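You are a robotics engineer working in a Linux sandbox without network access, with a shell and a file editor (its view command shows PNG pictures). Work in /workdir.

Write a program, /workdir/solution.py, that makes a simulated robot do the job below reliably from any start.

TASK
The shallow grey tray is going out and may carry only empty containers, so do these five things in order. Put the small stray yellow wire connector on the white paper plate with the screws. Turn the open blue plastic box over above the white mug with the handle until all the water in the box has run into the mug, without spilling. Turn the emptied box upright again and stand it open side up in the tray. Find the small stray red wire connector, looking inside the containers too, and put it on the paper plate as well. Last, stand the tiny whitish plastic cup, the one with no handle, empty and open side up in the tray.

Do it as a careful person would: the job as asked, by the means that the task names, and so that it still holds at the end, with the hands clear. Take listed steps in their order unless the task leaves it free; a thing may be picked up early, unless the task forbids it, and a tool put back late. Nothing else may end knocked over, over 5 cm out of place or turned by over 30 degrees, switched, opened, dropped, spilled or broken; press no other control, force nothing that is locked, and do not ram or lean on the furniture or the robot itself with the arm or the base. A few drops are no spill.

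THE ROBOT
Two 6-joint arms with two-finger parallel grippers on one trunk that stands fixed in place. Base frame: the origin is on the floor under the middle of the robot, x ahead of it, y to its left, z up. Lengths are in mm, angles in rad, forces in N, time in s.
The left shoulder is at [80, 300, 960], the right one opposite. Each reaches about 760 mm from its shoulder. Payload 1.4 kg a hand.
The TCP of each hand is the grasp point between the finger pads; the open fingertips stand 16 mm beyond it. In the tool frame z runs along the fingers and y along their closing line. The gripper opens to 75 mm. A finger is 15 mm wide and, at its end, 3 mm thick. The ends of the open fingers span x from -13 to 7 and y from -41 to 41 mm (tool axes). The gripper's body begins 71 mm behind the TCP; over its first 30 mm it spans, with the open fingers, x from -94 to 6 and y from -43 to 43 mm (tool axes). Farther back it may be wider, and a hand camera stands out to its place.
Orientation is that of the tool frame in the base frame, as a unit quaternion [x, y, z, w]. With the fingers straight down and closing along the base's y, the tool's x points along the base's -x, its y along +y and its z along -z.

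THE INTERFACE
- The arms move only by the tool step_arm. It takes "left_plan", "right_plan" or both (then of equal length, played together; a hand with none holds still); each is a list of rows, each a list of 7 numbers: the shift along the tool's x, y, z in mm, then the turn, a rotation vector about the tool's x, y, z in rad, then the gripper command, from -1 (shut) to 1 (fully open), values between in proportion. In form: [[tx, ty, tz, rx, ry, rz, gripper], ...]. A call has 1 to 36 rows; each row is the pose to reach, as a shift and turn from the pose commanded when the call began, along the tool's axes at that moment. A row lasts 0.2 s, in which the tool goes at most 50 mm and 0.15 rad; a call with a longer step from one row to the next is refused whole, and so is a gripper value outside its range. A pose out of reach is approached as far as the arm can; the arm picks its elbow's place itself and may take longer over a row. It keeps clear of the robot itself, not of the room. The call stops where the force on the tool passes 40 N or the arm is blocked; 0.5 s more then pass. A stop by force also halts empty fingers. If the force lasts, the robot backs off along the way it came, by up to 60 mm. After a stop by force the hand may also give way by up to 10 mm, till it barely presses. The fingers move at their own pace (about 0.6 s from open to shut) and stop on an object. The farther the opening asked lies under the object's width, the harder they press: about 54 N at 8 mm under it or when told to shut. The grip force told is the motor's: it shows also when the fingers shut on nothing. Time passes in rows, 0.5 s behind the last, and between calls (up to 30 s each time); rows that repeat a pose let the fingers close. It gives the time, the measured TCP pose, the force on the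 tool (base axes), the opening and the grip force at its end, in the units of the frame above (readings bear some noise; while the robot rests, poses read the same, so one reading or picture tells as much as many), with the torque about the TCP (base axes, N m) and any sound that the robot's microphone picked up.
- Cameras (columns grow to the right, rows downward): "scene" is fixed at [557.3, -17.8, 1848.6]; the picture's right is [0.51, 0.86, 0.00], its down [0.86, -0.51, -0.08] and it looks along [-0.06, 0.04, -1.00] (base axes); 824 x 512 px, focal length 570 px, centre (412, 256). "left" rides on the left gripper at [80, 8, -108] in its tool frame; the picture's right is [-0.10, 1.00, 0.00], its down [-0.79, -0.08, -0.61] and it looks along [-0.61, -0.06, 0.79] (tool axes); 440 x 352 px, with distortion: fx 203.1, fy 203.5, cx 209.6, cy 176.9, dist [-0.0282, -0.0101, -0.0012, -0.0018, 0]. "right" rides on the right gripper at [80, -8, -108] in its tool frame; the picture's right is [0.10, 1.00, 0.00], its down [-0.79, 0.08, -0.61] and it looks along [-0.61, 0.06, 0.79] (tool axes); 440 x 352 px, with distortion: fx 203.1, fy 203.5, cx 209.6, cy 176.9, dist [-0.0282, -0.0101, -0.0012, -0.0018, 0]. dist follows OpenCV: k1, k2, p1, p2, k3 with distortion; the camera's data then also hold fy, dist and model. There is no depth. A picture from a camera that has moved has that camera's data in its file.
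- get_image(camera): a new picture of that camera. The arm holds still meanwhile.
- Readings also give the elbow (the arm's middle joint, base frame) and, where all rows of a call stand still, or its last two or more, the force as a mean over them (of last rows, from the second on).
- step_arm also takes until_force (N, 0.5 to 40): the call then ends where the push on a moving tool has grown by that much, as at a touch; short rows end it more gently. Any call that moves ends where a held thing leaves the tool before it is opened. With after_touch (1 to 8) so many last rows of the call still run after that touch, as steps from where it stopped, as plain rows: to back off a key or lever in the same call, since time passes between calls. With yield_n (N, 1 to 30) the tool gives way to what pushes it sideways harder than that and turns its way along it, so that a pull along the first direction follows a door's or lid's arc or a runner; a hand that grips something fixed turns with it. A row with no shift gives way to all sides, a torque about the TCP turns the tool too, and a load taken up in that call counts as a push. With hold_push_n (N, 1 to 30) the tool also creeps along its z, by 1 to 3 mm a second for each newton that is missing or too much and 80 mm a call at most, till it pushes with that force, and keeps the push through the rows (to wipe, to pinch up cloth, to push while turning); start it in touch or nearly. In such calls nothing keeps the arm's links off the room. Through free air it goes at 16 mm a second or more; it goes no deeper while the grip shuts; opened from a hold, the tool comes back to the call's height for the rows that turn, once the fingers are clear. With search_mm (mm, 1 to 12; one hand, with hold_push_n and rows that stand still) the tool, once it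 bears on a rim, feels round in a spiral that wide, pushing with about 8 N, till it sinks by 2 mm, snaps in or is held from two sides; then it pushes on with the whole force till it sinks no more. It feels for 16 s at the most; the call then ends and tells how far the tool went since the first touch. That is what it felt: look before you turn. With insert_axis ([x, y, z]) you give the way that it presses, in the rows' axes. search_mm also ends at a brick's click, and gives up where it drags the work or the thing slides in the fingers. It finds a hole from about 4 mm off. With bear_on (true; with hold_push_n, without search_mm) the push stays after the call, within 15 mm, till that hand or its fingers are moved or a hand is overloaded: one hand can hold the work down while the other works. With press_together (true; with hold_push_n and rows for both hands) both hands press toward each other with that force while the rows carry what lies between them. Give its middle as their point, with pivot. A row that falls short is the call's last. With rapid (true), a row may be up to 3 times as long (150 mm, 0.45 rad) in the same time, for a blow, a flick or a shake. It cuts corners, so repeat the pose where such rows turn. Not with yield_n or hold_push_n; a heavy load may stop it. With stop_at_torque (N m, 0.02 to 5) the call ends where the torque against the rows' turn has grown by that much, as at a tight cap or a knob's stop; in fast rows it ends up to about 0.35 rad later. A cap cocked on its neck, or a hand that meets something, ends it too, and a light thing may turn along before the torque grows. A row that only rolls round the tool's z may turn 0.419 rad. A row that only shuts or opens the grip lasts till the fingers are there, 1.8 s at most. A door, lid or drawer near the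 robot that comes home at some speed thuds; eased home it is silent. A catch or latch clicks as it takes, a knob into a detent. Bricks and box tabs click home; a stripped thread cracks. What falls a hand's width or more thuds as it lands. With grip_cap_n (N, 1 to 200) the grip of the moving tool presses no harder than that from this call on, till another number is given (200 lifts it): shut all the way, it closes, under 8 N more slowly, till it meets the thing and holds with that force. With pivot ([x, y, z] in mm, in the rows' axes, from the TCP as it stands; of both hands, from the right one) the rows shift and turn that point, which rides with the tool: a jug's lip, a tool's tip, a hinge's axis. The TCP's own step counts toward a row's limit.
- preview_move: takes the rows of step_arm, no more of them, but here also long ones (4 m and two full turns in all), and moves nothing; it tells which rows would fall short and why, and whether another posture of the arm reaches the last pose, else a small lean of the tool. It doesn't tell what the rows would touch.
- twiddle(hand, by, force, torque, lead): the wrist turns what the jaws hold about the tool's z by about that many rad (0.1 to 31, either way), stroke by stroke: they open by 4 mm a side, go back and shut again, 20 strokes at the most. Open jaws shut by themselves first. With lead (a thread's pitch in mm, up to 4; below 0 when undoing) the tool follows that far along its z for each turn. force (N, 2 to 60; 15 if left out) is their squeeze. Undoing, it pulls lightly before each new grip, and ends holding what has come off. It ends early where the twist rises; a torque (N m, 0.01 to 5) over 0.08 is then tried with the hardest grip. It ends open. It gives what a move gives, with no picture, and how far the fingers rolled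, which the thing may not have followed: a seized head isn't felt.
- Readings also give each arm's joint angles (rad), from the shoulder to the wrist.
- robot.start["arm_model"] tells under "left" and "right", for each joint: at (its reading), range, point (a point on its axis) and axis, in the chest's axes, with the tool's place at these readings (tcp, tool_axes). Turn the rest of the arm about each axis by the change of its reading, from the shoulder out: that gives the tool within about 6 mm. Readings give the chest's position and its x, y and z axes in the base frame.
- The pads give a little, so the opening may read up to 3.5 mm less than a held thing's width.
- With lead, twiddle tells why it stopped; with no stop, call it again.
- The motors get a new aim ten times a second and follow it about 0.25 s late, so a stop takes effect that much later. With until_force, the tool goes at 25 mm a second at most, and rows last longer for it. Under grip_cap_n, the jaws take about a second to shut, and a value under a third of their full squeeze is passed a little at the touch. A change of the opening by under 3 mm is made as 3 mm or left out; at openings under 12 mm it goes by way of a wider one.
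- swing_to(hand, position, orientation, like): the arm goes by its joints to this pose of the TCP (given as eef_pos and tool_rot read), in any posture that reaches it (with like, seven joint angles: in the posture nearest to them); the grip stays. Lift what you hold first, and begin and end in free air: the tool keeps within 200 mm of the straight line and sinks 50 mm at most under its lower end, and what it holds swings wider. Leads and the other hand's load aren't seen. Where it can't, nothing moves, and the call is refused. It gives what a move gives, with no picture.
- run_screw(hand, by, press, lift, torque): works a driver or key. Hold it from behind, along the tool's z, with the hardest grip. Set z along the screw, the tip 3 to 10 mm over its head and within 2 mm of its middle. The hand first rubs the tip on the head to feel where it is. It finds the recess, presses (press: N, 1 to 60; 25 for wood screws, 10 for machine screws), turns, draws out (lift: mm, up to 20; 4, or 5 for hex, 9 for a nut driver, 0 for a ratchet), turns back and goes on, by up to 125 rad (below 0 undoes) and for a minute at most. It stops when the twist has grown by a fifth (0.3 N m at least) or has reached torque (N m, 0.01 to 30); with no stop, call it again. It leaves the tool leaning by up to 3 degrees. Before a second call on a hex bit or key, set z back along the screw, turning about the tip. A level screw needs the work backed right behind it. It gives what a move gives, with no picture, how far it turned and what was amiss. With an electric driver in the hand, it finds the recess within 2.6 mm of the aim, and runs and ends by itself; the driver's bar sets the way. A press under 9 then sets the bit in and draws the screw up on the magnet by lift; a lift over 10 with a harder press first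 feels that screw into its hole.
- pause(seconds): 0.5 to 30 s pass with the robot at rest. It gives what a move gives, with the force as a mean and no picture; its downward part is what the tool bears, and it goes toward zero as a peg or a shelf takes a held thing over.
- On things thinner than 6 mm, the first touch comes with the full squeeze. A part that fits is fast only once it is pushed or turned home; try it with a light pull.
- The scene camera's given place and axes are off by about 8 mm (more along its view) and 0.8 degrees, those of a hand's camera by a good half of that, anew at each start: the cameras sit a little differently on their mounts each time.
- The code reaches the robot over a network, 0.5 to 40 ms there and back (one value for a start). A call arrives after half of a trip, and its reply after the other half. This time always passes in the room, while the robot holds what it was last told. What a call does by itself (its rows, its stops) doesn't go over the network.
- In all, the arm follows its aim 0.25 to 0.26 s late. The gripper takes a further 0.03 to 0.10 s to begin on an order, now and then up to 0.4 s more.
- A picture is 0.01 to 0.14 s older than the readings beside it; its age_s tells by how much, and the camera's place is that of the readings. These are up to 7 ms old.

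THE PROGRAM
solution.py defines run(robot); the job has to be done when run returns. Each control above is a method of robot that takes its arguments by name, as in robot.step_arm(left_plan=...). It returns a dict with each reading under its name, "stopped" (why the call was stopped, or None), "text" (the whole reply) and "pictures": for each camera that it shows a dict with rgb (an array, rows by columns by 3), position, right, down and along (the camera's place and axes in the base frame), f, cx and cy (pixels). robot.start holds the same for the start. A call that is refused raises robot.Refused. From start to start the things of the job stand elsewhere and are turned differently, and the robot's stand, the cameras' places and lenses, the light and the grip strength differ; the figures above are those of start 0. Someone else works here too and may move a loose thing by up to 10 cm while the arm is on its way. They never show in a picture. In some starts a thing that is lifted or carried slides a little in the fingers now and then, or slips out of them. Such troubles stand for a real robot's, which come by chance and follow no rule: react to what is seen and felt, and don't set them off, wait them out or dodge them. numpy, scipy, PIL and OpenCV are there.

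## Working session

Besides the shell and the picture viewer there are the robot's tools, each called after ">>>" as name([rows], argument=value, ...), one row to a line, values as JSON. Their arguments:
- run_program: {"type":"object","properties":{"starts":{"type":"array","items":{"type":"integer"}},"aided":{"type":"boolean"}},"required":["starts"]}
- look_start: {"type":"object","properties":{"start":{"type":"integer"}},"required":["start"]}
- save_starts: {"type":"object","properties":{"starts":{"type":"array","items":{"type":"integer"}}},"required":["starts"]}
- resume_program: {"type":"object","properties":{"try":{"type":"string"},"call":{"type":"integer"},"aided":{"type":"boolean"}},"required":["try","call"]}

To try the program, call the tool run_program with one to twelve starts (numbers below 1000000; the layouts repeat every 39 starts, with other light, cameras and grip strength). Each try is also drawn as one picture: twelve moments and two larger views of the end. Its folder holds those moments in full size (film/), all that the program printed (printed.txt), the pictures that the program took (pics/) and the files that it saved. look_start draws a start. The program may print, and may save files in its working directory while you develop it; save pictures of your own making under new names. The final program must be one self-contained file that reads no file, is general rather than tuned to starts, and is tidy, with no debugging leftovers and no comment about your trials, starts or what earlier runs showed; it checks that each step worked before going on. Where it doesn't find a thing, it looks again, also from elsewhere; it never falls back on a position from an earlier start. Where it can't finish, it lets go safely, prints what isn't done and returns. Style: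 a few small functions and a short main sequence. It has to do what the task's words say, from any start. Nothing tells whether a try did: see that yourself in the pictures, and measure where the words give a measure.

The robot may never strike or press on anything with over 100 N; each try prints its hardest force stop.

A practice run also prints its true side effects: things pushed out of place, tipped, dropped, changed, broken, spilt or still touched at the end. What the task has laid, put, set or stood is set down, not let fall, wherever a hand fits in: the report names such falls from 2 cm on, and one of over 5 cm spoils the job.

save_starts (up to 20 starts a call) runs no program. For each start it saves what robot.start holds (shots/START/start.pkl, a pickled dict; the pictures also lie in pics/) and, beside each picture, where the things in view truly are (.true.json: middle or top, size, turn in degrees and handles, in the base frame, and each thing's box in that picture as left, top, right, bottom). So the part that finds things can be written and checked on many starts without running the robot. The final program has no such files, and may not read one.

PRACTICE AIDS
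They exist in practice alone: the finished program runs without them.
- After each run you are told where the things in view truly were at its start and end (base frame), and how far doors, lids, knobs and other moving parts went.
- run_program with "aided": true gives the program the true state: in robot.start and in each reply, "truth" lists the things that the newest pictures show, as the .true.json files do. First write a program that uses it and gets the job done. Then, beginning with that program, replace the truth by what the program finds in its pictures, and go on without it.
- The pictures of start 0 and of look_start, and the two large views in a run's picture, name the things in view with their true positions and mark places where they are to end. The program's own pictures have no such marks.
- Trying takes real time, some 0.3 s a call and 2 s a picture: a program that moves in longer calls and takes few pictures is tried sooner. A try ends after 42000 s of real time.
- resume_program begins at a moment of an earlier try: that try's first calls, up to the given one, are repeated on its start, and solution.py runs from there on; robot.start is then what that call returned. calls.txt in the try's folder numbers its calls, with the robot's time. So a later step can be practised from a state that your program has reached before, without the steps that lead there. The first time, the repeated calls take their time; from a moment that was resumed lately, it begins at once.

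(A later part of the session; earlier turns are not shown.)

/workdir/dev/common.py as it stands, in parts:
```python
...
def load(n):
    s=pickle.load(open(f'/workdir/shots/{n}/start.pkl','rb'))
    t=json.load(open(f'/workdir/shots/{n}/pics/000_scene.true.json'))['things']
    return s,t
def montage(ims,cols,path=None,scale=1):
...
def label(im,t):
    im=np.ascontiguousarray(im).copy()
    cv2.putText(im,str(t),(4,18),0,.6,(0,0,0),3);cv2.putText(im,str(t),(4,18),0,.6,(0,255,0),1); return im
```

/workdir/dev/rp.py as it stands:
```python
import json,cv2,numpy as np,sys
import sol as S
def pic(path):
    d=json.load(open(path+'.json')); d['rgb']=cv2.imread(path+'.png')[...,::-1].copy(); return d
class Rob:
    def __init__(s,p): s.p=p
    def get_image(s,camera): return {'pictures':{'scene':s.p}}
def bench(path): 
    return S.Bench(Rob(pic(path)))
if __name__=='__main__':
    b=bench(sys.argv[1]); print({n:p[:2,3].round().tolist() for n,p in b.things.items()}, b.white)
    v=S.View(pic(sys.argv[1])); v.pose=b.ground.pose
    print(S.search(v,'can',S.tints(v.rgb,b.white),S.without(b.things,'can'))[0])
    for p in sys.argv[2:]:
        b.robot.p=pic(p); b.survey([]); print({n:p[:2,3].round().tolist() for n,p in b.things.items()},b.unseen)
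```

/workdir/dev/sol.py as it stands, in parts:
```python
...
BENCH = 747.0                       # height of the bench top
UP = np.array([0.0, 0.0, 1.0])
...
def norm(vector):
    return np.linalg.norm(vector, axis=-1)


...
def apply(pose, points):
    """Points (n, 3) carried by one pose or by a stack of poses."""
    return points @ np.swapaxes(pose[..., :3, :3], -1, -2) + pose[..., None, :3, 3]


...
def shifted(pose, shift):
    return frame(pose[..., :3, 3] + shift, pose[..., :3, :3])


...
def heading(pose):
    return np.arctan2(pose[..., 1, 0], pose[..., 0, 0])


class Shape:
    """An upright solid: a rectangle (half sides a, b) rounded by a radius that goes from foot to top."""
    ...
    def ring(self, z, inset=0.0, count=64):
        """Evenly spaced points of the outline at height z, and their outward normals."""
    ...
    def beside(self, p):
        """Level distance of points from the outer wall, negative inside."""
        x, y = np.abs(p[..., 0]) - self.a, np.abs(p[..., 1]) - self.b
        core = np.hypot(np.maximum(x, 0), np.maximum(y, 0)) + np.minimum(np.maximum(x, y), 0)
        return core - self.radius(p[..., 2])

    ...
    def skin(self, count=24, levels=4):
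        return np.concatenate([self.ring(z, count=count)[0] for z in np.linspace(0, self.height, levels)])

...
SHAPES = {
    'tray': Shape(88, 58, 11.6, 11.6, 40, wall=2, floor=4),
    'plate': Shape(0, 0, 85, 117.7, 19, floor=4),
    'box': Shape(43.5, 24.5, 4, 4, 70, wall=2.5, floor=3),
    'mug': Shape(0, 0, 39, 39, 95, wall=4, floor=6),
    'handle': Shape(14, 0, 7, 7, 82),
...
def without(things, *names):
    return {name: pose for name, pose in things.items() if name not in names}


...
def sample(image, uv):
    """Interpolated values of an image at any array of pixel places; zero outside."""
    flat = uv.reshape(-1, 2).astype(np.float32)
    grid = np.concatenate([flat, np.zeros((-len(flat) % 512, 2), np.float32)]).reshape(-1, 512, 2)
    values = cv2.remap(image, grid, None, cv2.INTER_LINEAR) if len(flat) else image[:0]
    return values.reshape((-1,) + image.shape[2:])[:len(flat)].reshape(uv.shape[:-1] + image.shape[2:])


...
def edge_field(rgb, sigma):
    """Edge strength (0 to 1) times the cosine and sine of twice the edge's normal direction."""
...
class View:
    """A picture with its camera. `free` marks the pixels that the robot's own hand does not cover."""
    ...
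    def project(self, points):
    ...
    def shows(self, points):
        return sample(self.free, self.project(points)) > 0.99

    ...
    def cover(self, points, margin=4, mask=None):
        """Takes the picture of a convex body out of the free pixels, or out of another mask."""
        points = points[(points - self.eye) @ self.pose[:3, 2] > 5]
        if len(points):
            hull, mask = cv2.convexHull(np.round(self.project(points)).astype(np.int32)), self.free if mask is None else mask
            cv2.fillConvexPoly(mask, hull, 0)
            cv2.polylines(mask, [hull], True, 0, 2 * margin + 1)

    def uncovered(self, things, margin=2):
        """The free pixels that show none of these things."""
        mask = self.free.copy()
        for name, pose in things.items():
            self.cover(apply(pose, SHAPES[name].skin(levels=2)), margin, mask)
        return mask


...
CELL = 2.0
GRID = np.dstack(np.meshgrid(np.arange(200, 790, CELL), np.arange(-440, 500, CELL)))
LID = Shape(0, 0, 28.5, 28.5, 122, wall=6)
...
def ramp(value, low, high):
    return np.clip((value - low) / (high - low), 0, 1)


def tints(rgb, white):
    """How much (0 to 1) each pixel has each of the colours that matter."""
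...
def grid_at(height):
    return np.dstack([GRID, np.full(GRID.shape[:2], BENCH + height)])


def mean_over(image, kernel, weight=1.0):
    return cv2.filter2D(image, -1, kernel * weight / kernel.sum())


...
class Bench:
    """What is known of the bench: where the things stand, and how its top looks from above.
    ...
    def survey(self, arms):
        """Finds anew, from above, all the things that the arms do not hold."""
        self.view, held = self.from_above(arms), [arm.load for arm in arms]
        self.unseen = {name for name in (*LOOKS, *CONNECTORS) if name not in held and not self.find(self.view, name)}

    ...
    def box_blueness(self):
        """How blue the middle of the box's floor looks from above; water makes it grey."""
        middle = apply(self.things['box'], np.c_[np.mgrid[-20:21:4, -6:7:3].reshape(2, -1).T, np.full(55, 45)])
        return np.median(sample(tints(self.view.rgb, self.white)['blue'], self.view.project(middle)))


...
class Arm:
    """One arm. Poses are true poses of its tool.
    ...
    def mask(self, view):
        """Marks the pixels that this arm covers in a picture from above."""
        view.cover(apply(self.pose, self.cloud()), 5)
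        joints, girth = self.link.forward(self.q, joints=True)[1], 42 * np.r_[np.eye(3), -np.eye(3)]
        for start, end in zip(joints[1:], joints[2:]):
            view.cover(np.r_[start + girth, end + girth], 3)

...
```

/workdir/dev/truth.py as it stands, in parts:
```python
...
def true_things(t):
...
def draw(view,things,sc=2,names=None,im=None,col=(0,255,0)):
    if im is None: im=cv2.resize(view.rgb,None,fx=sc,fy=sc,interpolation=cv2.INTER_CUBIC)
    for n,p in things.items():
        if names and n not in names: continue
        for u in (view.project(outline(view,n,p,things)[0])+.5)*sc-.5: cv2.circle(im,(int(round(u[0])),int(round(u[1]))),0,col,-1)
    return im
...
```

```bash
cd /workdir; ls shots | tr '\n' ' '; cat dev/common.py dev/truth.py; ls dev
```

```text
0 1 10 1000 1001 1002 1003 1004 1005 1006 1007 1008 1009 1010 1011 1012 1013 1014 1015 1016 1017 1018 1019 11 12 13 14 15 16 17 18 19 2 20 21 22 23 24 25 26 27 28 29 3 30 31 32 33 34 35 36 37 38 4 5 6 7 8 9 import pickle, json, numpy as np, cv2
def load(n):
    s=pickle.load(open(f'/workdir/shots/{n}/start.pkl','rb'))
    t=json.load(open(f'/workdir/shots/{n}/pics/000_scene.true.json'))['things']
    return s,t
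def montage(ims,cols,path=None,scale=1):
    h=max(i.shape[0] for i in ims); w=max(i.shape[1] for i in ims)
    rows=(len(ims)+cols-1)//cols
    M=np.zeros((rows*h,cols*w,3),np.uint8)
    for k,i in enumerate(ims):
        M[k//cols*h:k//cols*h+i.shape[0],k%cols*w:k%cols*w+i.shape[1]]=i
    if scale!=1: M=cv2.resize(M,None,fx=scale,fy=scale,interpolation=cv2.INTER_AREA if scale<1 else cv2.INTER_CUBIC)
    if path: cv2.imwrite(path,M[...,::-1])
    return M
def label(im,t):
    im=np.ascontiguousarray(im).copy()
    cv2.putText(im,str(t),(4,18),0,.6,(0,0,0),3);cv2.putText(im,str(t),(4,18),0,.6,(0,255,0),1); return im
from sol import *
def true_things(t):
    out={}
    for x in t:
        n=x['name']
        if 'foot_top_z' not in x: continue
        p=frame([*x['centre'][:2],x['foot_top_z'][0]],about('z',np.radians(x.get('yaw',0))))
        if n=='fixings tray': out['tray']=p
        if n=='paper plate': out['plate']=p
        if n=='single outlet box': out['box']=p@frame(turn=about('z',np.pi/2))
        if n=='mug': out['mug']=p@frame([-19,0,0]); out['handle']=p@frame([37,0,0])
        if n=='small cup': out['cup']=p
        if n=='drink can': out['can']=p
    cons=[x for x in t if x['name']=='wire connector']
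    for x in cons:
        p=frame([*x['centre'][:2],x['foot_top_z'][0]],about('z',np.radians(x.get('yaw',0))))
        out['red' if 'cup' in out and norm(p[:2,3]-out['cup'][:2,3])<30 else 'yellow']=p
    return out
def draw(view,things,sc=2,names=None,im=None,col=(0,255,0)):
    if im is None: im=cv2.resize(view.rgb,None,fx=sc,fy=sc,interpolation=cv2.INTER_CUBIC)
    for n,p in things.items():
        if names and n not in names: continue
        for u in (view.project(outline(view,n,p,things)[0])+.5)*sc-.5: cv2.circle(im,(int(round(u[0])),int(round(u[1]))),0,col,-1)
    return im
def true_scene(view,things):
    for sc in((5,3,2,1.2),(1.5,.8,.4),(.8,.4,.2)):
        P=[outline(view,n,things[n],things) for n in('tray','plate','box','mug','cup') if n in things]
        piv=np.array([500,0,760.]); cue=EdgeCue(view,*[np.concatenate(p) for p in zip(*P)],piv)
        ch=align([cue],[20,20,20,.02,.02,.02],sc); D=nudged(frame(piv),ch)@frame(-piv); view.pose=inv(D)@view.pose
    return view
__pycache__
ana.py
build.py
common.py
crop.py
dry.py
dry2.py
ed.py
errm.py
exp.py
fing.py
gfit.py
gt.py
gt2.py
gv.py
harness.py
hooks.py
kin.py
lag.py
mkb.py
plan_t.py
rp.py
scene_poses.pkl
show.py
sol.py
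study.py
study2.py
t.py
trk.py
truth.py
wr.py
wv.py
```

>>> save_starts(starts=[1020,1021,1022,1023,1024,1025,1026,1027,1028,1029,1030,1031,1032,1033,1034,1035,1036,1037,1038,1039])

```text
shots/1020: start.pkl, pics/000_scene.true.json, pics/000_right.true.json, pics/000_left.true.json
shots/1021: start.pkl, pics/000_scene.true.json, pics/000_right.true.json, pics/000_left.true.json
shots/1022: start.pkl, pics/000_scene.true.json, pics/000_right.true.json, pics/000_left.true.json
shots/1023: start.pkl, pics/000_scene.true.json, pics/000_right.true.json, pics/000_left.true.json
shots/1024: start.pkl, pics/000_scene.true.json, pics/000_right.true.json, pics/000_left.true.json
shots/1025: start.pkl, pics/000_scene.true.json, pics/000_right.true.json, pics/000_left.true.json
shots/1026: start.pkl, pics/000_scene.true.json, pics/000_right.true.json, pics/000_left.true.json
shots/1027: start.pkl, pics/000_scene.true.json, pics/000_right.true.json, pics/000_left.true.json
shots/1028: start.pkl, pics/000_scene.true.json, pics/000_right.true.json, pics/000_left.true.json
shots/1029: start.pkl, pics/000_scene.true.json, pics/000_right.true.json, pics/000_left.true.json
shots/1030: start.pkl, pics/000_scene.true.json, pics/000_right.true.json, pics/000_left.true.json
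shots/1031: start.pkl, pics/000_scene.true.json, pics/000_right.true.json, pics/000_left.true.json
shots/1032: start.pkl, pics/000_scene.true.json, pics/000_right.true.json, pics/000_left.true.json
shots/1033: start.pkl, pics/000_scene.true.json, pics/000_right.true.json, pics/000_left.true.json
shots/1034: start.pkl, pics/000_scene.true.json, pics/000_right.true.json, pics/000_left.true.json
shots/1035: start.pkl, pics/000_scene.true.json, pics/000_right.true.json, pics/000_left.true.json
shots/1036: start.pkl, pics/000_scene.true.json, pics/000_right.true.json, pics/000_left.true.json
shots/1037: start.pkl, pics/000_scene.true.json, pics/000_right.true.json, pics/000_left.true.json
shots/1038: start.pkl, pics/000_scene.true.json, pics/000_right.true.json, pics/000_left.true.json
shots/1039: start.pkl, pics/000_scene.true.json, pics/000_right.true.json, pics/000_left.true.json
```

>>> save_starts(starts=[1040,1041,1042,1043,1044,1045,1046,1047,1048,1049,1050,1051,1052,1053,1054,1055,1056,1057,1058,1059])

```text
shots/1040: start.pkl, pics/000_scene.true.json, pics/000_right.true.json, pics/000_left.true.json
shots/1041: start.pkl, pics/000_scene.true.json, pics/000_right.true.json, pics/000_left.true.json
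shots/1042: start.pkl, pics/000_scene.true.json, pics/000_right.true.json, pics/000_left.true.json
shots/1043: start.pkl, pics/000_scene.true.json, pics/000_right.true.json, pics/000_left.true.json
shots/1044: start.pkl, pics/000_scene.true.json, pics/000_right.true.json, pics/000_left.true.json
shots/1045: start.pkl, pics/000_scene.true.json, pics/000_right.true.json, pics/000_left.true.json
shots/1046: start.pkl, pics/000_scene.true.json, pics/000_right.true.json, pics/000_left.true.json
shots/1047: start.pkl, pics/000_scene.true.json, pics/000_right.true.json, pics/000_left.true.json
shots/1048: start.pkl, pics/000_scene.true.json, pics/000_right.true.json, pics/000_left.true.json
shots/1049: start.pkl, pics/000_scene.true.json, pics/000_right.true.json, pics/000_left.true.json
shots/1050: start.pkl, pics/000_scene.true.json, pics/000_right.true.json, pics/000_left.true.json
shots/1051: start.pkl, pics/000_scene.true.json, pics/000_right.true.json, pics/000_left.true.json
shots/1052: start.pkl, pics/000_scene.true.json, pics/000_right.true.json, pics/000_left.true.json
shots/1053: start.pkl, pics/000_scene.true.json, pics/000_right.true.json, pics/000_left.true.json
shots/1054: start.pkl, pics/000_scene.true.json, pics/000_right.true.json, pics/000_left.true.json
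shots/1055: start.pkl, pics/000_scene.true.json, pics/000_right.true.json, pics/000_left.true.json
shots/1056: start.pkl, pics/000_scene.true.json, pics/000_right.true.json, pics/000_left.true.json
shots/1057: start.pkl, pics/000_scene.true.json, pics/000_right.true.json, pics/000_left.true.json
shots/1058: start.pkl, pics/000_scene.true.json, pics/000_right.true.json, pics/000_left.true.json
shots/1059: start.pkl, pics/000_scene.true.json, pics/000_right.true.json, pics/000_left.true.json
```

>>> save_starts(starts=[1060,1061,1062,1063,1064,1065,1066,1067,1068,1069,1070,1071,1072,1073,1074,1075,1076,1077,1078,1079])

```text
shots/1060: start.pkl, pics/000_scene.true.json, pics/000_right.true.json, pics/000_left.true.json
shots/1061: start.pkl, pics/000_scene.true.json, pics/000_right.true.json, pics/000_left.true.json
shots/1062: start.pkl, pics/000_scene.true.json, pics/000_right.true.json, pics/000_left.true.json
shots/1063: start.pkl, pics/000_scene.true.json, pics/000_right.true.json, pics/000_left.true.json
shots/1064: start.pkl, pics/000_scene.true.json, pics/000_right.true.json, pics/000_left.true.json
shots/1065: start.pkl, pics/000_scene.true.json, pics/000_right.true.json, pics/000_left.true.json
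shots/1066: start.pkl, pics/000_scene.true.json, pics/000_right.true.json, pics/000_left.true.json
shots/1067: start.pkl, pics/000_scene.true.json, pics/000_right.true.json, pics/000_left.true.json
shots/1068: start.pkl, pics/000_scene.true.json, pics/000_right.true.json, pics/000_left.true.json
shots/1069: start.pkl, pics/000_scene.true.json, pics/000_right.true.json, pics/000_left.true.json
shots/1070: start.pkl, pics/000_scene.true.json, pics/000_right.true.json, pics/000_left.true.json
shots/1071: start.pkl, pics/000_scene.true.json, pics/000_right.true.json, pics/000_left.true.json
shots/1072: start.pkl, pics/000_scene.true.json, pics/000_right.true.json, pics/000_left.true.json
shots/1073: start.pkl, pics/000_scene.true.json, pics/000_right.true.json, pics/000_left.true.json
shots/1074: start.pkl, pics/000_scene.true.json, pics/000_right.true.json, pics/000_left.true.json
shots/1075: start.pkl, pics/000_scene.true.json, pics/000_right.true.json, pics/000_left.true.json
shots/1076: start.pkl, pics/000_scene.true.json, pics/000_right.true.json, pics/000_left.true.json
shots/1077: start.pkl, pics/000_scene.true.json, pics/000_right.true.json, pics/000_left.true.json
shots/1078: start.pkl, pics/000_scene.true.json, pics/000_right.true.json, pics/000_left.true.json
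shots/1079: start.pkl, pics/000_scene.true.json, pics/000_right.true.json, pics/000_left.true.json
```

>>> save_starts(starts=[1080,1081,1082,1083,1084,1085,1086,1087,1088,1089,1090,1091,1092,1093,1094,1095,1096,1097,1098,1099])

```text
shots/1080: start.pkl, pics/000_scene.true.json, pics/000_right.true.json, pics/000_left.true.json
shots/1081: start.pkl, pics/000_scene.true.json, pics/000_right.true.json, pics/000_left.true.json
shots/1082: start.pkl, pics/000_scene.true.json, pics/000_right.true.json, pics/000_left.true.json
shots/1083: start.pkl, pics/000_scene.true.json, pics/000_right.true.json, pics/000_left.true.json
shots/1084: start.pkl, pics/000_scene.true.json, pics/000_right.true.json, pics/000_left.true.json
shots/1085: start.pkl, pics/000_scene.true.json, pics/000_right.true.json, pics/000_left.true.json
shots/1086: start.pkl, pics/000_scene.true.json, pics/000_right.true.json, pics/000_left.true.json
shots/1087: start.pkl, pics/000_scene.true.json, pics/000_right.true.json, pics/000_left.true.json
shots/1088: start.pkl, pics/000_scene.true.json, pics/000_right.true.json, pics/000_left.true.json
shots/1089: start.pkl, pics/000_scene.true.json, pics/000_right.true.json, pics/000_left.true.json
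shots/1090: start.pkl, pics/000_scene.true.json, pics/000_right.true.json, pics/000_left.true.json
shots/1091: start.pkl, pics/000_scene.true.json, pics/000_right.true.json, pics/000_left.true.json
shots/1092: start.pkl, pics/000_scene.true.json, pics/000_right.true.json, pics/000_left.true.json
shots/1093: start.pkl, pics/000_scene.true.json, pics/000_right.true.json, pics/000_left.true.json
shots/1094: start.pkl, pics/000_scene.true.json, pics/000_right.true.json, pics/000_left.true.json
shots/1095: start.pkl, pics/000_scene.true.json, pics/000_right.true.json, pics/000_left.true.json
shots/1096: start.pkl, pics/000_scene.true.json, pics/000_right.true.json, pics/000_left.true.json
shots/1097: start.pkl, pics/000_scene.true.json, pics/000_right.true.json, pics/000_left.true.json
shots/1098: start.pkl, pics/000_scene.true.json, pics/000_right.true.json, pics/000_left.true.json
shots/1099: start.pkl, pics/000_scene.true.json, pics/000_right.true.json, pics/000_left.true.json
```

>>> save_starts(starts=[1100,1101,1102,1103,1104,1105,1106,1107,1108,1109,1110,1111,1112,1113,1114,1115,1116,1117,1118,1119])

```text
shots/1100: start.pkl, pics/000_scene.true.json, pics/000_right.true.json, pics/000_left.true.json
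shots/1101: start.pkl, pics/000_scene.true.json, pics/000_right.true.json, pics/000_left.true.json
shots/1102: start.pkl, pics/000_scene.true.json, pics/000_right.true.json, pics/000_left.true.json
shots/1103: start.pkl, pics/000_scene.true.json, pics/000_right.true.json, pics/000_left.true.json
shots/1104: start.pkl, pics/000_scene.true.json, pics/000_right.true.json, pics/000_left.true.json
shots/1105: start.pkl, pics/000_scene.true.json, pics/000_right.true.json, pics/000_left.true.json
shots/1106: start.pkl, pics/000_scene.true.json, pics/000_right.true.json, pics/000_left.true.json
shots/1107: start.pkl, pics/000_scene.true.json, pics/000_right.true.json, pics/000_left.true.json
shots/1108: start.pkl, pics/000_scene.true.json, pics/000_right.true.json, pics/000_left.true.json
shots/1109: start.pkl, pics/000_scene.true.json, pics/000_right.true.json, pics/000_left.true.json
shots/1110: start.pkl, pics/000_scene.true.json, pics/000_right.true.json, pics/000_left.true.json
shots/1111: start.pkl, pics/000_scene.true.json, pics/000_right.true.json, pics/000_left.true.json
shots/1112: start.pkl, pics/000_scene.true.json, pics/000_right.true.json, pics/000_left.true.json
shots/1113: start.pkl, pics/000_scene.true.json, pics/000_right.true.json, pics/000_left.true.json
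shots/1114: start.pkl, pics/000_scene.true.json, pics/000_right.true.json, pics/000_left.true.json
shots/1115: start.pkl, pics/000_scene.true.json, pics/000_right.true.json, pics/000_left.true.json
shots/1116: start.pkl, pics/000_scene.true.json, pics/000_right.true.json, pics/000_left.true.json
shots/1117: start.pkl, pics/000_scene.true.json, pics/000_right.true.json, pics/000_left.true.json
shots/1118: start.pkl, pics/000_scene.true.json, pics/000_right.true.json, pics/000_left.true.json
shots/1119: start.pkl, pics/000_scene.true.json, pics/000_right.true.json, pics/000_left.true.json
```

>>> save_starts(starts=[1120,1121,1122,1123,1124,1125,1126,1127,1128,1129,1130,1131,1132,1133,1134,1135,1136,1137,1138,1139])

```text
shots/1120: start.pkl, pics/000_scene.true.json, pics/000_right.true.json, pics/000_left.true.json
shots/1121: start.pkl, pics/000_scene.true.json, pics/000_right.true.json, pics/000_left.true.json
shots/1122: start.pkl, pics/000_scene.true.json, pics/000_right.true.json, pics/000_left.true.json
shots/1123: start.pkl, pics/000_scene.true.json, pics/000_right.true.json, pics/000_left.true.json
shots/1124: start.pkl, pics/000_scene.true.json, pics/000_right.true.json, pics/000_left.true.json
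shots/1125: start.pkl, pics/000_scene.true.json, pics/000_right.true.json, pics/000_left.true.json
shots/1126: start.pkl, pics/000_scene.true.json, pics/000_right.true.json, pics/000_left.true.json
shots/1127: start.pkl, pics/000_scene.true.json, pics/000_right.true.json, pics/000_left.true.json
shots/1128: start.pkl, pics/000_scene.true.json, pics/000_right.true.json, pics/000_left.true.json
shots/1129: start.pkl, pics/000_scene.true.json, pics/000_right.true.json, pics/000_left.true.json
shots/1130: start.pkl, pics/000_scene.true.json, pics/000_right.true.json, pics/000_left.true.json
shots/1131: start.pkl, pics/000_scene.true.json, pics/000_right.true.json, pics/000_left.true.json
shots/1132: start.pkl, pics/000_scene.true.json, pics/000_right.true.json, pics/000_left.true.json
shots/1133: start.pkl, pics/000_scene.true.json, pics/000_right.true.json, pics/000_left.true.json
shots/1134: start.pkl, pics/000_scene.true.json, pics/000_right.true.json, pics/000_left.true.json
shots/1135: start.pkl, pics/000_scene.true.json, pics/000_right.true.json, pics/000_left.true.json
shots/1136: start.pkl, pics/000_scene.true.json, pics/000_right.true.json, pics/000_left.true.json
shots/1137: start.pkl, pics/000_scene.true.json, pics/000_right.true.json, pics/000_left.true.json
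shots/1138: start.pkl, pics/000_scene.true.json, pics/000_right.true.json, pics/000_left.true.json
shots/1139: start.pkl, pics/000_scene.true.json, pics/000_right.true.json, pics/000_left.true.json
```

>>> save_starts(starts=[1140,1141,1142,1143,1144,1145,1146,1147,1148,1149,1150,1151,1152,1153,1154,1155,1156,1157,1158,1159])

```text
shots/1140: start.pkl, pics/000_scene.true.json, pics/000_right.true.json, pics/000_left.true.json
shots/1141: start.pkl, pics/000_scene.true.json, pics/000_right.true.json, pics/000_left.true.json
shots/1142: start.pkl, pics/000_scene.true.json, pics/000_right.true.json, pics/000_left.true.json
shots/1143: start.pkl, pics/000_scene.true.json, pics/000_right.true.json, pics/000_left.true.json
shots/1144: start.pkl, pics/000_scene.true.json, pics/000_right.true.json, pics/000_left.true.json
shots/1145: start.pkl, pics/000_scene.true.json, pics/000_right.true.json, pics/000_left.true.json
shots/1146: start.pkl, pics/000_scene.true.json, pics/000_right.true.json, pics/000_left.true.json
shots/1147: start.pkl, pics/000_scene.true.json, pics/000_right.true.json, pics/000_left.true.json
shots/1148: start.pkl, pics/000_scene.true.json, pics/000_right.true.json, pics/000_left.true.json
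shots/1149: start.pkl, pics/000_scene.true.json, pics/000_right.true.json, pics/000_left.true.json
shots/1150: start.pkl, pics/000_scene.true.json, pics/000_right.true.json, pics/000_left.true.json
shots/1151: start.pkl, pics/000_scene.true.json, pics/000_right.true.json, pics/000_left.true.json
shots/1152: start.pkl, pics/000_scene.true.json, pics/000_right.true.json, pics/000_left.true.json
shots/1153: start.pkl, pics/000_scene.true.json, pics/000_right.true.json, pics/000_left.true.json
shots/1154: start.pkl, pics/000_scene.true.json, pics/000_right.true.json, pics/000_left.true.json
shots/1155: start.pkl, pics/000_scene.true.json, pics/000_right.true.json, pics/000_left.true.json
shots/1156: start.pkl, pics/000_scene.true.json, pics/000_right.true.json, pics/000_left.true.json
shots/1157: start.pkl, pics/000_scene.true.json, pics/000_right.true.json, pics/000_left.true.json
shots/1158: start.pkl, pics/000_scene.true.json, pics/000_right.true.json, pics/000_left.true.json
shots/1159: start.pkl, pics/000_scene.true.json, pics/000_right.true.json, pics/000_left.true.json
```

```bash
cd /workdir/dev; cat > pe.py <<'EOF'
"""perception over all saved starts"""
import sys,glob,pickle,json,numpy as np,time,os
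os.environ['OMP_NUM_THREADS']='1'
from multiprocessing import Pool
import cv2; cv2.setNumThreads(1)
import sol as S
from common import load
from truth import true_things
from rp import Rob,pic
def ids(): return sorted(int(p.split('/')[-1]) for p in glob.glob('/workdir/shots/*'))
def one(n):
    s,t=load(n); T=true_things(t); rec={}; st={}
    if not hasattr(S,'_o'): S._o=(S.search,S.refine,S.find_spot,S.Bench.find)
    os_,or_,of_,ob_=S._o
    def search(*a,**k): r=os_(*a,**k); st['score']=r[0]; return r
    def spot(*a,**k): r=of_(*a,**k); st['score']=r[0]; return r
    def refine(*a,**k): r=or_(*a,**k); st['match']=r[1]; return r
    def find(b,v,name):
        st.clear(); r=ob_(b,v,name); rec.setdefault(name,(st.get('score'),st.get('match'),r)); return r
    S.search,S.refine,S.find_spot,S.Bench.find=search,refine,spot,find
    b=S.Bench(Rob(s['pictures']['scene'])); b.survey([])
    vis={}
    v=S.View(s['pictures']['scene'])
    class Rb: start=s
    for side in('left','right'): S.Arm(Rb,side).mask(v)
    for k,p in T.items(): vis[k]=v.shows(S.apply(p,S.SHAPES[k].ring(S.SHAPES[k].height)[0])).mean()
    ref=[k for k in('plate','tray') if k in T]; off=np.mean([b.things[k][:2,3]-T[k][:2,3] for k in ref],0)
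    err={k:(S.norm(b.things[k][:2,3]-T[k][:2,3]-off) if k in b.things and k not in b.unseen else np.inf) for k in T}
    ang={k:np.degrees(abs(np.arcsin(np.sin(S.heading(b.things[k])-S.heading(T[k]))))) for k in('tray','box') if k in T and k in b.things}
    return n,dict(err=err,ang=ang,vis=vis,rec=rec,things=b.things,T=T,white=b.white,cam=b.ground.pose,off=off,blue=b.box_blueness() if 'box' in b.things else None,unseen=b.unseen)
def report(R):
    for n,r in R.items():
        bad={k:'%.0f(v%.1f)'%(e,r['vis'][k]) for k,e in r['err'].items() if e>(14 if k=='handle' else 9)}
        bad.update({k+'ang':round(a) for k,a in r['ang'].items() if a>5})
        if bad: print(n,bad)
    for k in('plate','tray','box','mug','cup','can','yellow','red'):
        ok=[r for r in R.values() if r['err'].get(k,99)<9 and r['vis'][k]>.95 and k in r['rec']]
        print(k,len(ok),'err',np.percentile([r['err'][k] for r in ok],[50,95,100]).round(1),'score',np.percentile([r['rec'][k][0] or 0 for r in ok],[0,5,50]).round(2),'match',np.percentile([r['rec'][k][1] or 0 for r in ok],[0,5,50]).round(2))
if __name__=='__main__':
    N=list(map(int,sys.argv[1:])) or ids()
    with Pool(2) as P: R=dict(P.map(one,N,4))
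    if len(N)>100: pickle.dump(R,open('/tmp/pe.pkl','wb'))
    report(R)
EOF
time timeout 570 python3 pe.py
```

```text
30 {'can': '17(v0.8)'}
1003 {'handle': '103(v1.0)'}
1023 {'box': '25(v0.4)', 'boxang': 89}
1033 {'handle': '108(v1.0)'}
1066 {'can': '11(v1.0)'}
1067 {'handle': '95(v1.0)'}
1078 {'mug': '12(v1.0)'}
1083 {'can': '92(v0.5)'}
1140 {'box': 'inf(v1.0)'}
plate 180 err [0.9 2.1 2.8] score [0.31 0.43 0.56] match [0.53 0.55 0.62]
tray 199 err [0.9 2.1 2.8] score [0.45 0.47 0.52] match [0.47 0.53 0.6 ]
box 117 err [2.7 5.  6.3] score [0.31 0.39 0.47] match [0.32 0.52 0.57]
mug 198 err [2.7 5.1 6.4] score [0.43 0.47 0.53] match [0.42 0.47 0.54]
cup 193 err [1.8 4.  5.8] score [0.08 0.13 0.2 ] match [0.33 0.39 0.46]
can 179 err [2.5 5.9 6.8] score [0.1  0.14 0.21] match [0. 0. 0.]
yellow 199 err [1.6 3.  4.4] score [0.58 0.65 0.73] match [0. 0. 0.]
red 199 err [2.4 4.9 7. ] score [0.46 0.54 0.66] match [0. 0. 0.]
real	8m44.534s
user	16m50.666s
sys	0m12.696s
```

```bash
cd /workdir/dev; cat > pv.py <<'EOF'
import sys,pickle,cv2,numpy as np
import sol as S
from common import *
from truth import draw
R=pickle.load(open('/tmp/pe.pkl','rb')); tiles=[]
for a in sys.argv[1:]:
    n,k=a.split(':'); n=int(n); s,t=load(n); r=R[n]; v=S.View(s['pictures']['scene']); v.pose=r['cam']
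    im=draw(v,r['things'],sc=2); uv=(2*v.project(r['T'][k][:3,3]+[*r['off'],50])).astype(int)
    im=cv2.copyMakeBorder(im,150,150,150,150,cv2.BORDER_CONSTANT)
    tiles.append(label(im[uv[1]+30:uv[1]+270,uv[0]+30:uv[0]+270],a)); print(a,r['rec'].get(k),r['white'])
montage(tiles,4,'/workdir/out/a.png')
EOF
python3 pv.py 1003:mug 1033:mug 1067:mug 1078:mug 1140:box 1023:box 1066:can 1083:can
```

```text
1003:mug (np.float32(0.48706445), np.float64(0.5355489280787848), True) [219.5 226.5 240. ]
1033:mug (np.float32(0.42975867), np.float64(0.5199705569401638), True) [226.  214.  213.5]
1067:mug (np.float32(0.48382676), np.float64(0.5104062871697561), True) [209. 210. 222.]
1078:mug (np.float32(0.5110804), np.float64(0.40258155268176193), True) [194. 195. 207.]
1140:box (np.float32(0.31882685), np.float64(0.28916988330503063), True) [208. 212. 223.]
1023:box (np.float32(0.1338774), np.float64(0.25543225638893885), True) [221.  223.5 233. ]
1066:can (np.float32(0.1372246), None, True) [218.  216.  232.5]
1083:can (np.float32(0.09136108), None, True) [205.  205.5 213. ]
```

View /workdir/out/a.png

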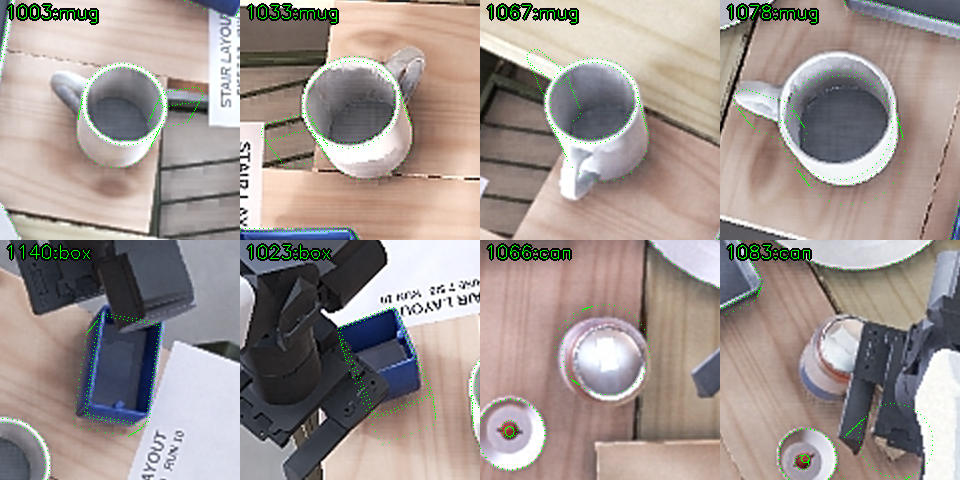

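```bash
cd /workdir/dev; cat > cc.py <<'EOF'
import sys,pickle,cv2,numpy as np
import sol as S
from common import *
R=pickle.load(open('/tmp/pe.pkl','rb')); L=[]
for n,r in R.items():
    if r['vis'].get('can',0)<.95 or r['vis'].get('cup',0)<.95: continue
    s,t=load(n); v=S.View(s['pictures']['scene']); v.pose=r['cam']; col=S.tints(v.rgb,r['white'])
    c=v.project(r['things']['can'][:3,3]+[0,0,122]); u=v.project(r['things']['cup'][:3,3]+[0,0,31])
    crop=lambda p: cv2.resize(cv2.getRectSubPix(v.rgb,(56,56),tuple(map(float,p))),None,fx=1.6,fy=1.6,interpolation=cv2.INTER_CUBIC)
    L.append((cv2.getRectSubPix(col['pale'],(18,18),tuple(map(float,c))).mean(),r['rec']['cup'][0],r['rec']['can'][0],np.vstack([crop(c),crop(u)])))
a=[x[3] for x in sorted(L,key=lambda x:-x[0])[:12]]; b=[x[3] for x in sorted(L,key=lambda x:x[1])[:12]]; c=[x[3] for x in sorted(L,key=lambda x:x[2])[:12]]
montage(a+b+c,12,'/workdir/out/a.png')
EOF
python3 cc.py
```

```text
(no output)
```

View /workdir/out/a.png

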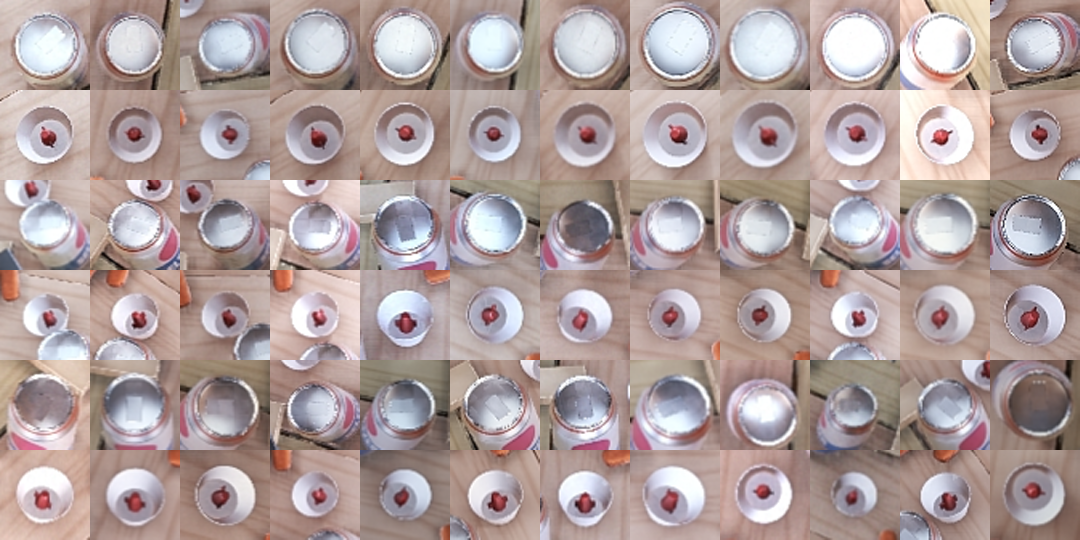

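```bash
cd /workdir/dev; cat > mkset.py <<'EOF'
"""light set of scene pictures with calibrated camera and truth: /tmp/set.pkl"""
import pickle,glob,re,json,numpy as np
import sol as S
from common import load
from truth import true_things
from rp import pic,Rob
R=pickle.load(open('/tmp/pe.pkl','rb')); out={}
for n,r in R.items():
    s,t=load(n); out[str(n)]=dict(pic=s['pictures']['scene'],cam=r['cam'],white=r['white'],T={k:S.shifted(p,np.r_[r['off'],0]) for k,p in r['T'].items()},vis=r['vis'],things=r['things'])
for d in sorted(glob.glob('/workdir/runs/0*_start*')):
    k=int(d.split('/')[-1][:3]); n=int(d.split('start')[-1])
    if k<10 or not glob.glob(d+'/pics/013_scene.png'): continue
    p=pic(d+'/pics/013_scene'); b=S.Bench(Rob(p)); T=dict(true_things(load(n%39)[1]))
    for m in range(n%39,1160,39):
        if m in R: T.update(R[m]['T'])
    off=np.mean([b.things[k][:2,3]-T[k][:2,3] for k in('plate','tray')],0)
    out['r%d'%n]=dict(pic=p,cam=b.ground.pose,white=b.white,T={k:S.shifted(q,np.r_[off,0]) for k,q in T.items()},vis={k:1 for k in T},things=b.things)
    e={k:round(S.norm(b.things[k][:2,3]-out['r%d'%n]['T'][k][:2,3])) for k in b.things}
    if max(e.values())>8: print(n,e)
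pickle.dump(out,open('/tmp/set.pkl','wb')); print(len(out))
EOF
time python3 mkset.py
```

```text
390033 {'plate': 1, 'tray': 1, 'box': 2, 'mug': 4, 'handle': 4, 'cup': 90, 'can': 81}
235
real	1m22.510s
user	1m41.598s
sys	0m2.701s
```

```bash
cd /workdir/dev; cat > cf.py <<'EOF'
import os; os.environ['OMP_NUM_THREADS']='1'
import pickle,numpy as np,cv2; cv2.setNumThreads(1)
from sol import *
from multiprocessing import Pool
D=pickle.load(open('/tmp/set.pkl','rb'))
def feats(key):
    d=D[key]; v=View(d['pic']); v.pose=d['cam']; col=tints(v.rgb,d['white']); out={}
    free=v.uncovered({n:d['things'][n] for n in('plate','tray','box','mug') if n in d['things']})
    for name,shape in(('cup',SHAPES['cup']),('can',LID)):
        uv=v.project(grid_at(shape.height)); field=edge_field(sample(v.rgb,uv),0.9); half=int(shape.reach/CELL)+8
        x,y=np.meshgrid(*[np.arange(-half,half+1)*CELL]*2); side=shape.beside(np.dstack([x,y,np.full_like(x,shape.height)]))
        down,right=np.gradient(side/CELL); rim=np.exp(-((side+shape.wall/2)/(1.2+shape.wall/2))**2)
        sect=[np.cos(np.arctan2(y,x)-k*np.pi/4)>0.9 for k in range(8)]
        A=np.array([mean_over(field[...,0],rim*s,right**2-down**2)+mean_over(field[...,1],rim*s,2*right*down) for s in sect])
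        t={k:sample(c,uv) for k,c in col.items()}; e=norm(field)
        F={'mean':A.mean(0),'std':A.std(0),'med':np.median(A,0),'pale':mean_over(t['pale'],(side<-2)&(side>-10)),'neutral':mean_over(t['neutral'],(side<-4)&(side>-20)),
           'red':mean_over(t['red'],side<-14),'fiery':mean_over(t['fiery'],side<-14)}
        for a,b in((3,7),(4,9),(-8,-3)):
            B=np.array([mean_over(e,(side>a)&(side<b)&s) for s in sect]); F['busy%d'%a]=B.mean(0); F['busym%d'%a]=np.median(B,0)
        F['bench']=mean_over(t['bench'],(side>1)&(side<8)); F['outneutral']=mean_over(t['neutral'],(side>2)&(side<7))
        base=(F['mean']-0.3*F['std'])*sample(free,uv); pk=(base>=cv2.dilate(base,np.ones((5,5))))&(base>0.05)
        idx=np.argwhere(pk); idx=idx[np.argsort(-base[pk])[:25]]; rows=[]
        for i,j in idx:
            P=np.r_[GRID[i,j],BENCH+shape.height]; lab='-'
            for k in('cup','can'):
                if k in d['T'] and norm(v.project(P)-v.project(d['T'][k][:3,3]+SHAPES[k].height*UP))<6: lab=k
            rows.append(dict(key=key,lab=lab,vis=min(d['vis'].get('cup',0),d['vis'].get('can',0)),**{k:float(f[i,j]) for k,f in F.items()}))
        out[name]=rows
    return out
if __name__=='__main__':
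    with Pool(2) as P: O=P.map(feats,list(D),4)
    pickle.dump(O,open('/tmp/cf.pkl','wb'))
EOF
time python3 cf.py; cat > cf2.py <<'EOF'
import pickle,numpy as np
np.set_printoptions(precision=2,suppress=True,linewidth=200)
O=pickle.load(open('/tmp/cf.pkl','rb'))
for name in('cup','can'):
    print('==',name); G={}
    for o in O:
        rows=[r for r in o[name] if r['vis']>.95]
        for lab in('cup','can','-'):
            c=[r for r in rows if r['lab']==lab]
            if c: G.setdefault(lab,[]).append(c[0])
    print({k:len(v) for k,v in G.items()})
    for f in list(G['cup'][0])[3:]:
        print('%-10s'%f,*[lab+str(np.percentile([r[f] for r in G[lab]],[0,5,50,95,100])) for lab in('cup','can','-')])
EOF
python3 cf2.py
```

```text
== cup
{'cup': 216, 'can': 216, '-': 216}
mean       cup[0.37 0.41 0.49 0.55 0.57] can[0.3  0.34 0.47 0.57 0.61] -[0.26 0.29 0.34 0.41 0.47]
std        cup[0.09 0.12 0.15 0.2  0.23] can[0.02 0.06 0.13 0.2  0.24] -[0.05 0.08 0.16 0.25 0.3 ]
med        cup[0.29 0.39 0.49 0.6  0.63] can[0.26 0.33 0.49 0.58 0.61] -[0.21 0.26 0.34 0.44 0.53]
pale       cup[0.58 0.64 0.8  0.95 0.98] can[0.01 0.08 0.81 1.   1.  ] -[0.   0.   0.25 0.89 1.  ]
neutral    cup[0.67 0.75 0.86 0.92 0.93] can[0.   0.31 1.   1.   1.  ] -[-0.    0.02  0.95  1.    1.  ]
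red        cup[0.14 0.17 0.22 0.29 0.34] can[-0. -0.  0.  0.  0.] -[-0.   -0.    0.    0.    0.41]
fiery      cup[0.14 0.17 0.22 0.29 0.34] can[-0. -0.  0.  0.  0.] -[-0.   -0.    0.    0.    0.41]
busy3      cup[0.16 0.17 0.2  0.27 0.33] can[0.31 0.36 0.42 0.47 0.5 ] -[0.24 0.28 0.39 0.48 0.52]
busym3     cup[0.13 0.16 0.2  0.26 0.3 ] can[0.31 0.35 0.42 0.47 0.51] -[0.21 0.27 0.39 0.5  0.53]
busy4      cup[0.14 0.16 0.18 0.25 0.32] can[0.28 0.33 0.4  0.46 0.51] -[0.2  0.25 0.38 0.46 0.51]
busym4     cup[0.13 0.15 0.18 0.23 0.28] can[0.27 0.33 0.4  0.47 0.5 ] -[0.18 0.24 0.38 0.48 0.52]
busy-8     cup[0.23 0.26 0.34 0.42 0.47] can[0.19 0.27 0.36 0.44 0.48] -[0.16 0.25 0.37 0.5  0.56]
busym-8    cup[0.22 0.25 0.34 0.42 0.49] can[0.18 0.28 0.37 0.44 0.47] -[0.13 0.22 0.37 0.5  0.59]
bench      cup[0.74 0.88 0.96 0.99 1.  ] can[0.5  0.54 0.67 0.77 0.88] -[0.   0.   0.43 0.71 0.88]
outneutral cup[0.   0.   0.03 0.19 0.34] can[0.18 0.25 0.36 0.52 0.58] -[0.   0.27 0.56 1.   1.  ]
== can
{'cup': 216, 'can': 215, '-': 216}
mean       cup[0.26 0.3  0.34 0.38 0.4 ] can[0.22 0.27 0.38 0.47 0.5 ] -[0.21 0.24 0.3  0.39 0.46]
std        cup[0.07 0.09 0.12 0.14 0.16] can[0.02 0.04 0.1  0.16 0.19] -[0.02 0.06 0.14 0.2  0.25]
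med        cup[0.2  0.26 0.36 0.42 0.44] can[0.19 0.27 0.4  0.48 0.51] -[0.2  0.23 0.31 0.44 0.49]
pale       cup[0.49 0.54 0.68 0.85 0.92] can[0.11 0.2  0.79 0.96 0.99] -[-0.    0.01  0.21  0.81  0.92]
neutral    cup[0.65 0.72 0.84 0.92 0.94] can[0.04 0.38 0.99 1.   1.  ] -[0.   0.06 0.9  1.   1.  ]
red        cup[0.1  0.12 0.16 0.24 0.27] can[-0. -0.  0.  0.  0.] -[-0.   -0.    0.    0.    0.06]
fiery      cup[0.1  0.12 0.16 0.24 0.27] can[-0. -0.  0.  0.  0.] -[-0.   -0.    0.    0.    0.31]
busy3      cup[0.14 0.16 0.19 0.24 0.29] can[0.25 0.29 0.37 0.43 0.48] -[0.19 0.23 0.37 0.46 0.52]
busym3     cup[0.13 0.15 0.18 0.23 0.3 ] can[0.25 0.29 0.38 0.45 0.53] -[0.15 0.22 0.36 0.49 0.53]
busy4      cup[0.13 0.15 0.18 0.24 0.28] can[0.25 0.28 0.36 0.41 0.43] -[0.18 0.22 0.37 0.46 0.53]
busym4     cup[0.13 0.15 0.18 0.23 0.29] can[0.25 0.28 0.37 0.43 0.48] -[0.11 0.2  0.36 0.49 0.57]
busy-8     cup[0.38 0.39 0.47 0.54 0.57] can[0.28 0.43 0.49 0.54 0.57] -[0.33 0.36 0.45 0.63 0.71]
busym-8    cup[0.37 0.39 0.48 0.54 0.58] can[0.3  0.41 0.48 0.54 0.56] -[0.26 0.36 0.46 0.68 0.73]
bench      cup[0.85 0.92 0.99 1.   1.  ] can[0.43 0.58 0.73 0.85 0.9 ] -[0.   0.   0.38 0.67 0.85]
outneutral cup[-0.    0.    0.01  0.14  0.37] can[0.04 0.14 0.25 0.36 0.43] -[-0.    0.29  0.56  1.    1.  ]
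real	1m43.189s
user	3m18.446s
sys	0m1.261s
```

```bash
cd /workdir/dev; cat > cf3.py <<'EOF'
import pickle,numpy as np
from sol import ramp
np.set_printoptions(precision=2,suppress=True,linewidth=200)
O=pickle.load(open('/tmp/cf.pkl','rb'))
def test(name,title,f,skip=()):
    M=[];T=[];Dd=[]
    for o in O:
        rows=[r for r in o[name] if r['vis']>.95]
        t=[f(r) for r in rows if r['lab']==name]; d=[(f(r),r['lab']) for r in rows if r['lab']!=name and r['lab'] not in skip]
        if not t: continue
        T.append(max(t)); Dd.append(max(d)[0]); M.append((max(max(d)[0],0)/max(max(t),1e-3),rows[0]['key'],max(d)[1]))
    M.sort(reverse=True); print('%-26s true'%title,np.percentile(T,[0,5,50]),'decoy',np.percentile(Dd,[50,95,100]),'ratio',np.percentile([m[0] for m in M],[50,95]),[('%.2f'%m[0],m[1],m[2]) for m in M[:3]])
rim=lambda r:r['mean']-0.7*r['std']
test('cup','old',lambda r:(rim(r)-r['busy4']+.3*r['red'])*r['pale'])
test('cup','plain',lambda r:rim(r)*r['pale']*ramp(r['busy4'],.5,.2))
test('cup','plain*bench',lambda r:rim(r)*r['pale']*ramp(r['busy4'],.5,.2)*r['bench'])
test('cup','plain*red',lambda r:rim(r)*r['pale']*ramp(r['busy4'],.5,.2)*(1+5*r['red']))
test('cup','plain*red*bench',lambda r:rim(r)*r['pale']*ramp(r['busy4'],.5,.2)*(1+5*r['red'])*r['bench'])
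test('can','old',lambda r:rim(r)*r['bench'],['cup'])
test('can','neutral',lambda r:rim(r)*r['bench']*(0.3+r['neutral']),['cup'])
test('can','busy',lambda r:rim(r)*r['bench']*ramp(r['busy3'],.1,.3),[])
test('can','busy,red',lambda r:rim(r)*r['bench']*ramp(r['busy3'],.1,.3)*ramp(r['red'],.12,0),[])
test('can','busy,red,neutral',lambda r:rim(r)*r['bench']*ramp(r['busy3'],.1,.3)*ramp(r['red'],.12,0)*(0.3+r['neutral']),[])
test('can','busy,red,neutral,out',lambda r:rim(r)*r['bench']*ramp(r['busy3'],.1,.3)*ramp(r['red'],.12,0)*(0.5+r['neutral'])*ramp(r['outneutral'],.8,.35),[])
test('can','std1',lambda r:(r['mean']-r['std'])*r['bench']*ramp(r['busy3'],.1,.3)*ramp(r['red'],.12,0)*(0.5+r['neutral']),[])
EOF
python3 cf3.py
```

```text
old                        true [0.08 0.14 0.2 ] decoy [0.   0.11 0.22] ratio [0.   0.58] [('1.17', 'r390033', 'can'), ('1.01', 'r196', 'can'), ('0.95', '1112', 'can')]
plain                      true [0.19 0.24 0.3 ] decoy [0.1  0.21 0.31] ratio [0.34 0.75] [('1.16', 'r390033', 'can'), ('1.07', '1136', 'can'), ('1.05', '1112', 'can')]
plain*bench                true [0.17 0.23 0.29] decoy [0.06 0.15 0.22] ratio [0.22 0.55] [('0.81', '1136', 'can'), ('0.78', 'r390033', 'can'), ('0.78', 'r196', 'can')]
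plain*red                  true [0.36 0.48 0.62] decoy [0.1  0.21 0.31] ratio [0.17 0.37] [('0.60', 'r390033', 'can'), ('0.56', 'r196', 'can'), ('0.53', '1136', 'can')]
plain*red*bench            true [0.32 0.46 0.59] decoy [0.06 0.15 0.22] ratio [0.11 0.27] [('0.42', 'r196', 'can'), ('0.40', '1136', 'can'), ('0.40', 'r390033', 'can')]
old                        true [0.1  0.14 0.21] decoy [0.1  0.16 0.23] ratio [0.48 0.83] [('1.20', '1066', '-'), ('1.00', '1156', '-'), ('0.98', '1071', '-')]
neutral                    true [0.05 0.12 0.27] decoy [0.11 0.19 0.28] ratio [0.41 1.09] [('2.03', '1050', '-'), ('1.76', '1040', '-'), ('1.71', '1103', '-')]
busy                       true [0.1  0.14 0.21] decoy [0.12 0.19 0.23] ratio [0.6  1.06] [('1.61', 'r97', 'cup'), ('1.47', '29', 'cup'), ('1.44', '1143', 'cup')]
busy,red                   true [0.1  0.14 0.21] decoy [0.1  0.16 0.23] ratio [0.46 0.81] [('1.20', '1066', '-'), ('1.00', '1156', '-'), ('1.00', '1045', '-')]
busy,red,neutral           true [0.05 0.12 0.26] decoy [0.09 0.19 0.28] ratio [0.39 0.99] [('1.67', '1050', '-'), ('1.62', '1040', '-'), ('1.52', '1103', '-')]
busy,red,neutral,out       true [0.08 0.15 0.3 ] decoy [0.08 0.2  0.33] ratio [0.27 0.71] [('1.08', '1066', '-'), ('0.99', '1103', '-'), ('0.95', '1050', '-')]
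std1                       true [0.07 0.11 0.27] decoy [0.09 0.2  0.31] ratio [0.35 0.92] [('1.28', '1156', '-'), ('1.27', '1050', '-'), ('1.21', '1066', '-')]
```

```bash
cd /workdir/dev; cat > cv.py <<'EOF'
import pickle,numpy as np,cv2,sys
from sol import *
from common import montage,label
D=pickle.load(open('/tmp/set.pkl','rb')); tiles=[]
for key in sys.argv[1:]:
    d=D[key]; v=View(d['pic']); v.pose=d['cam']; col=tints(v.rgb,d['white'])
    th=without(d['T'],'can','handle'); s1,p1=search(v,'can',col,th)
    v.cover(apply(d['T']['can'],Shape(0,0,9,9,1).skin())+122*UP,0); s2,p2=search(v,'can',col,th)
    for s,p in((s1,d['T']['can']),(s2,p2)):
        c=v.project(p[:3,3]+122*UP); tiles.append(label(cv2.resize(cv2.getRectSubPix(v.rgb,(80,80),tuple(map(float,c))),None,fx=1.6,fy=1.6,interpolation=cv2.INTER_CUBIC),'%s %.2f'%(key,s)))
montage(tiles,8,'/workdir/out/a.png')
EOF
python3 cv.py 1066 1156 1071 1045 1050 1040 1103 1112
```

```text
(no output)
```

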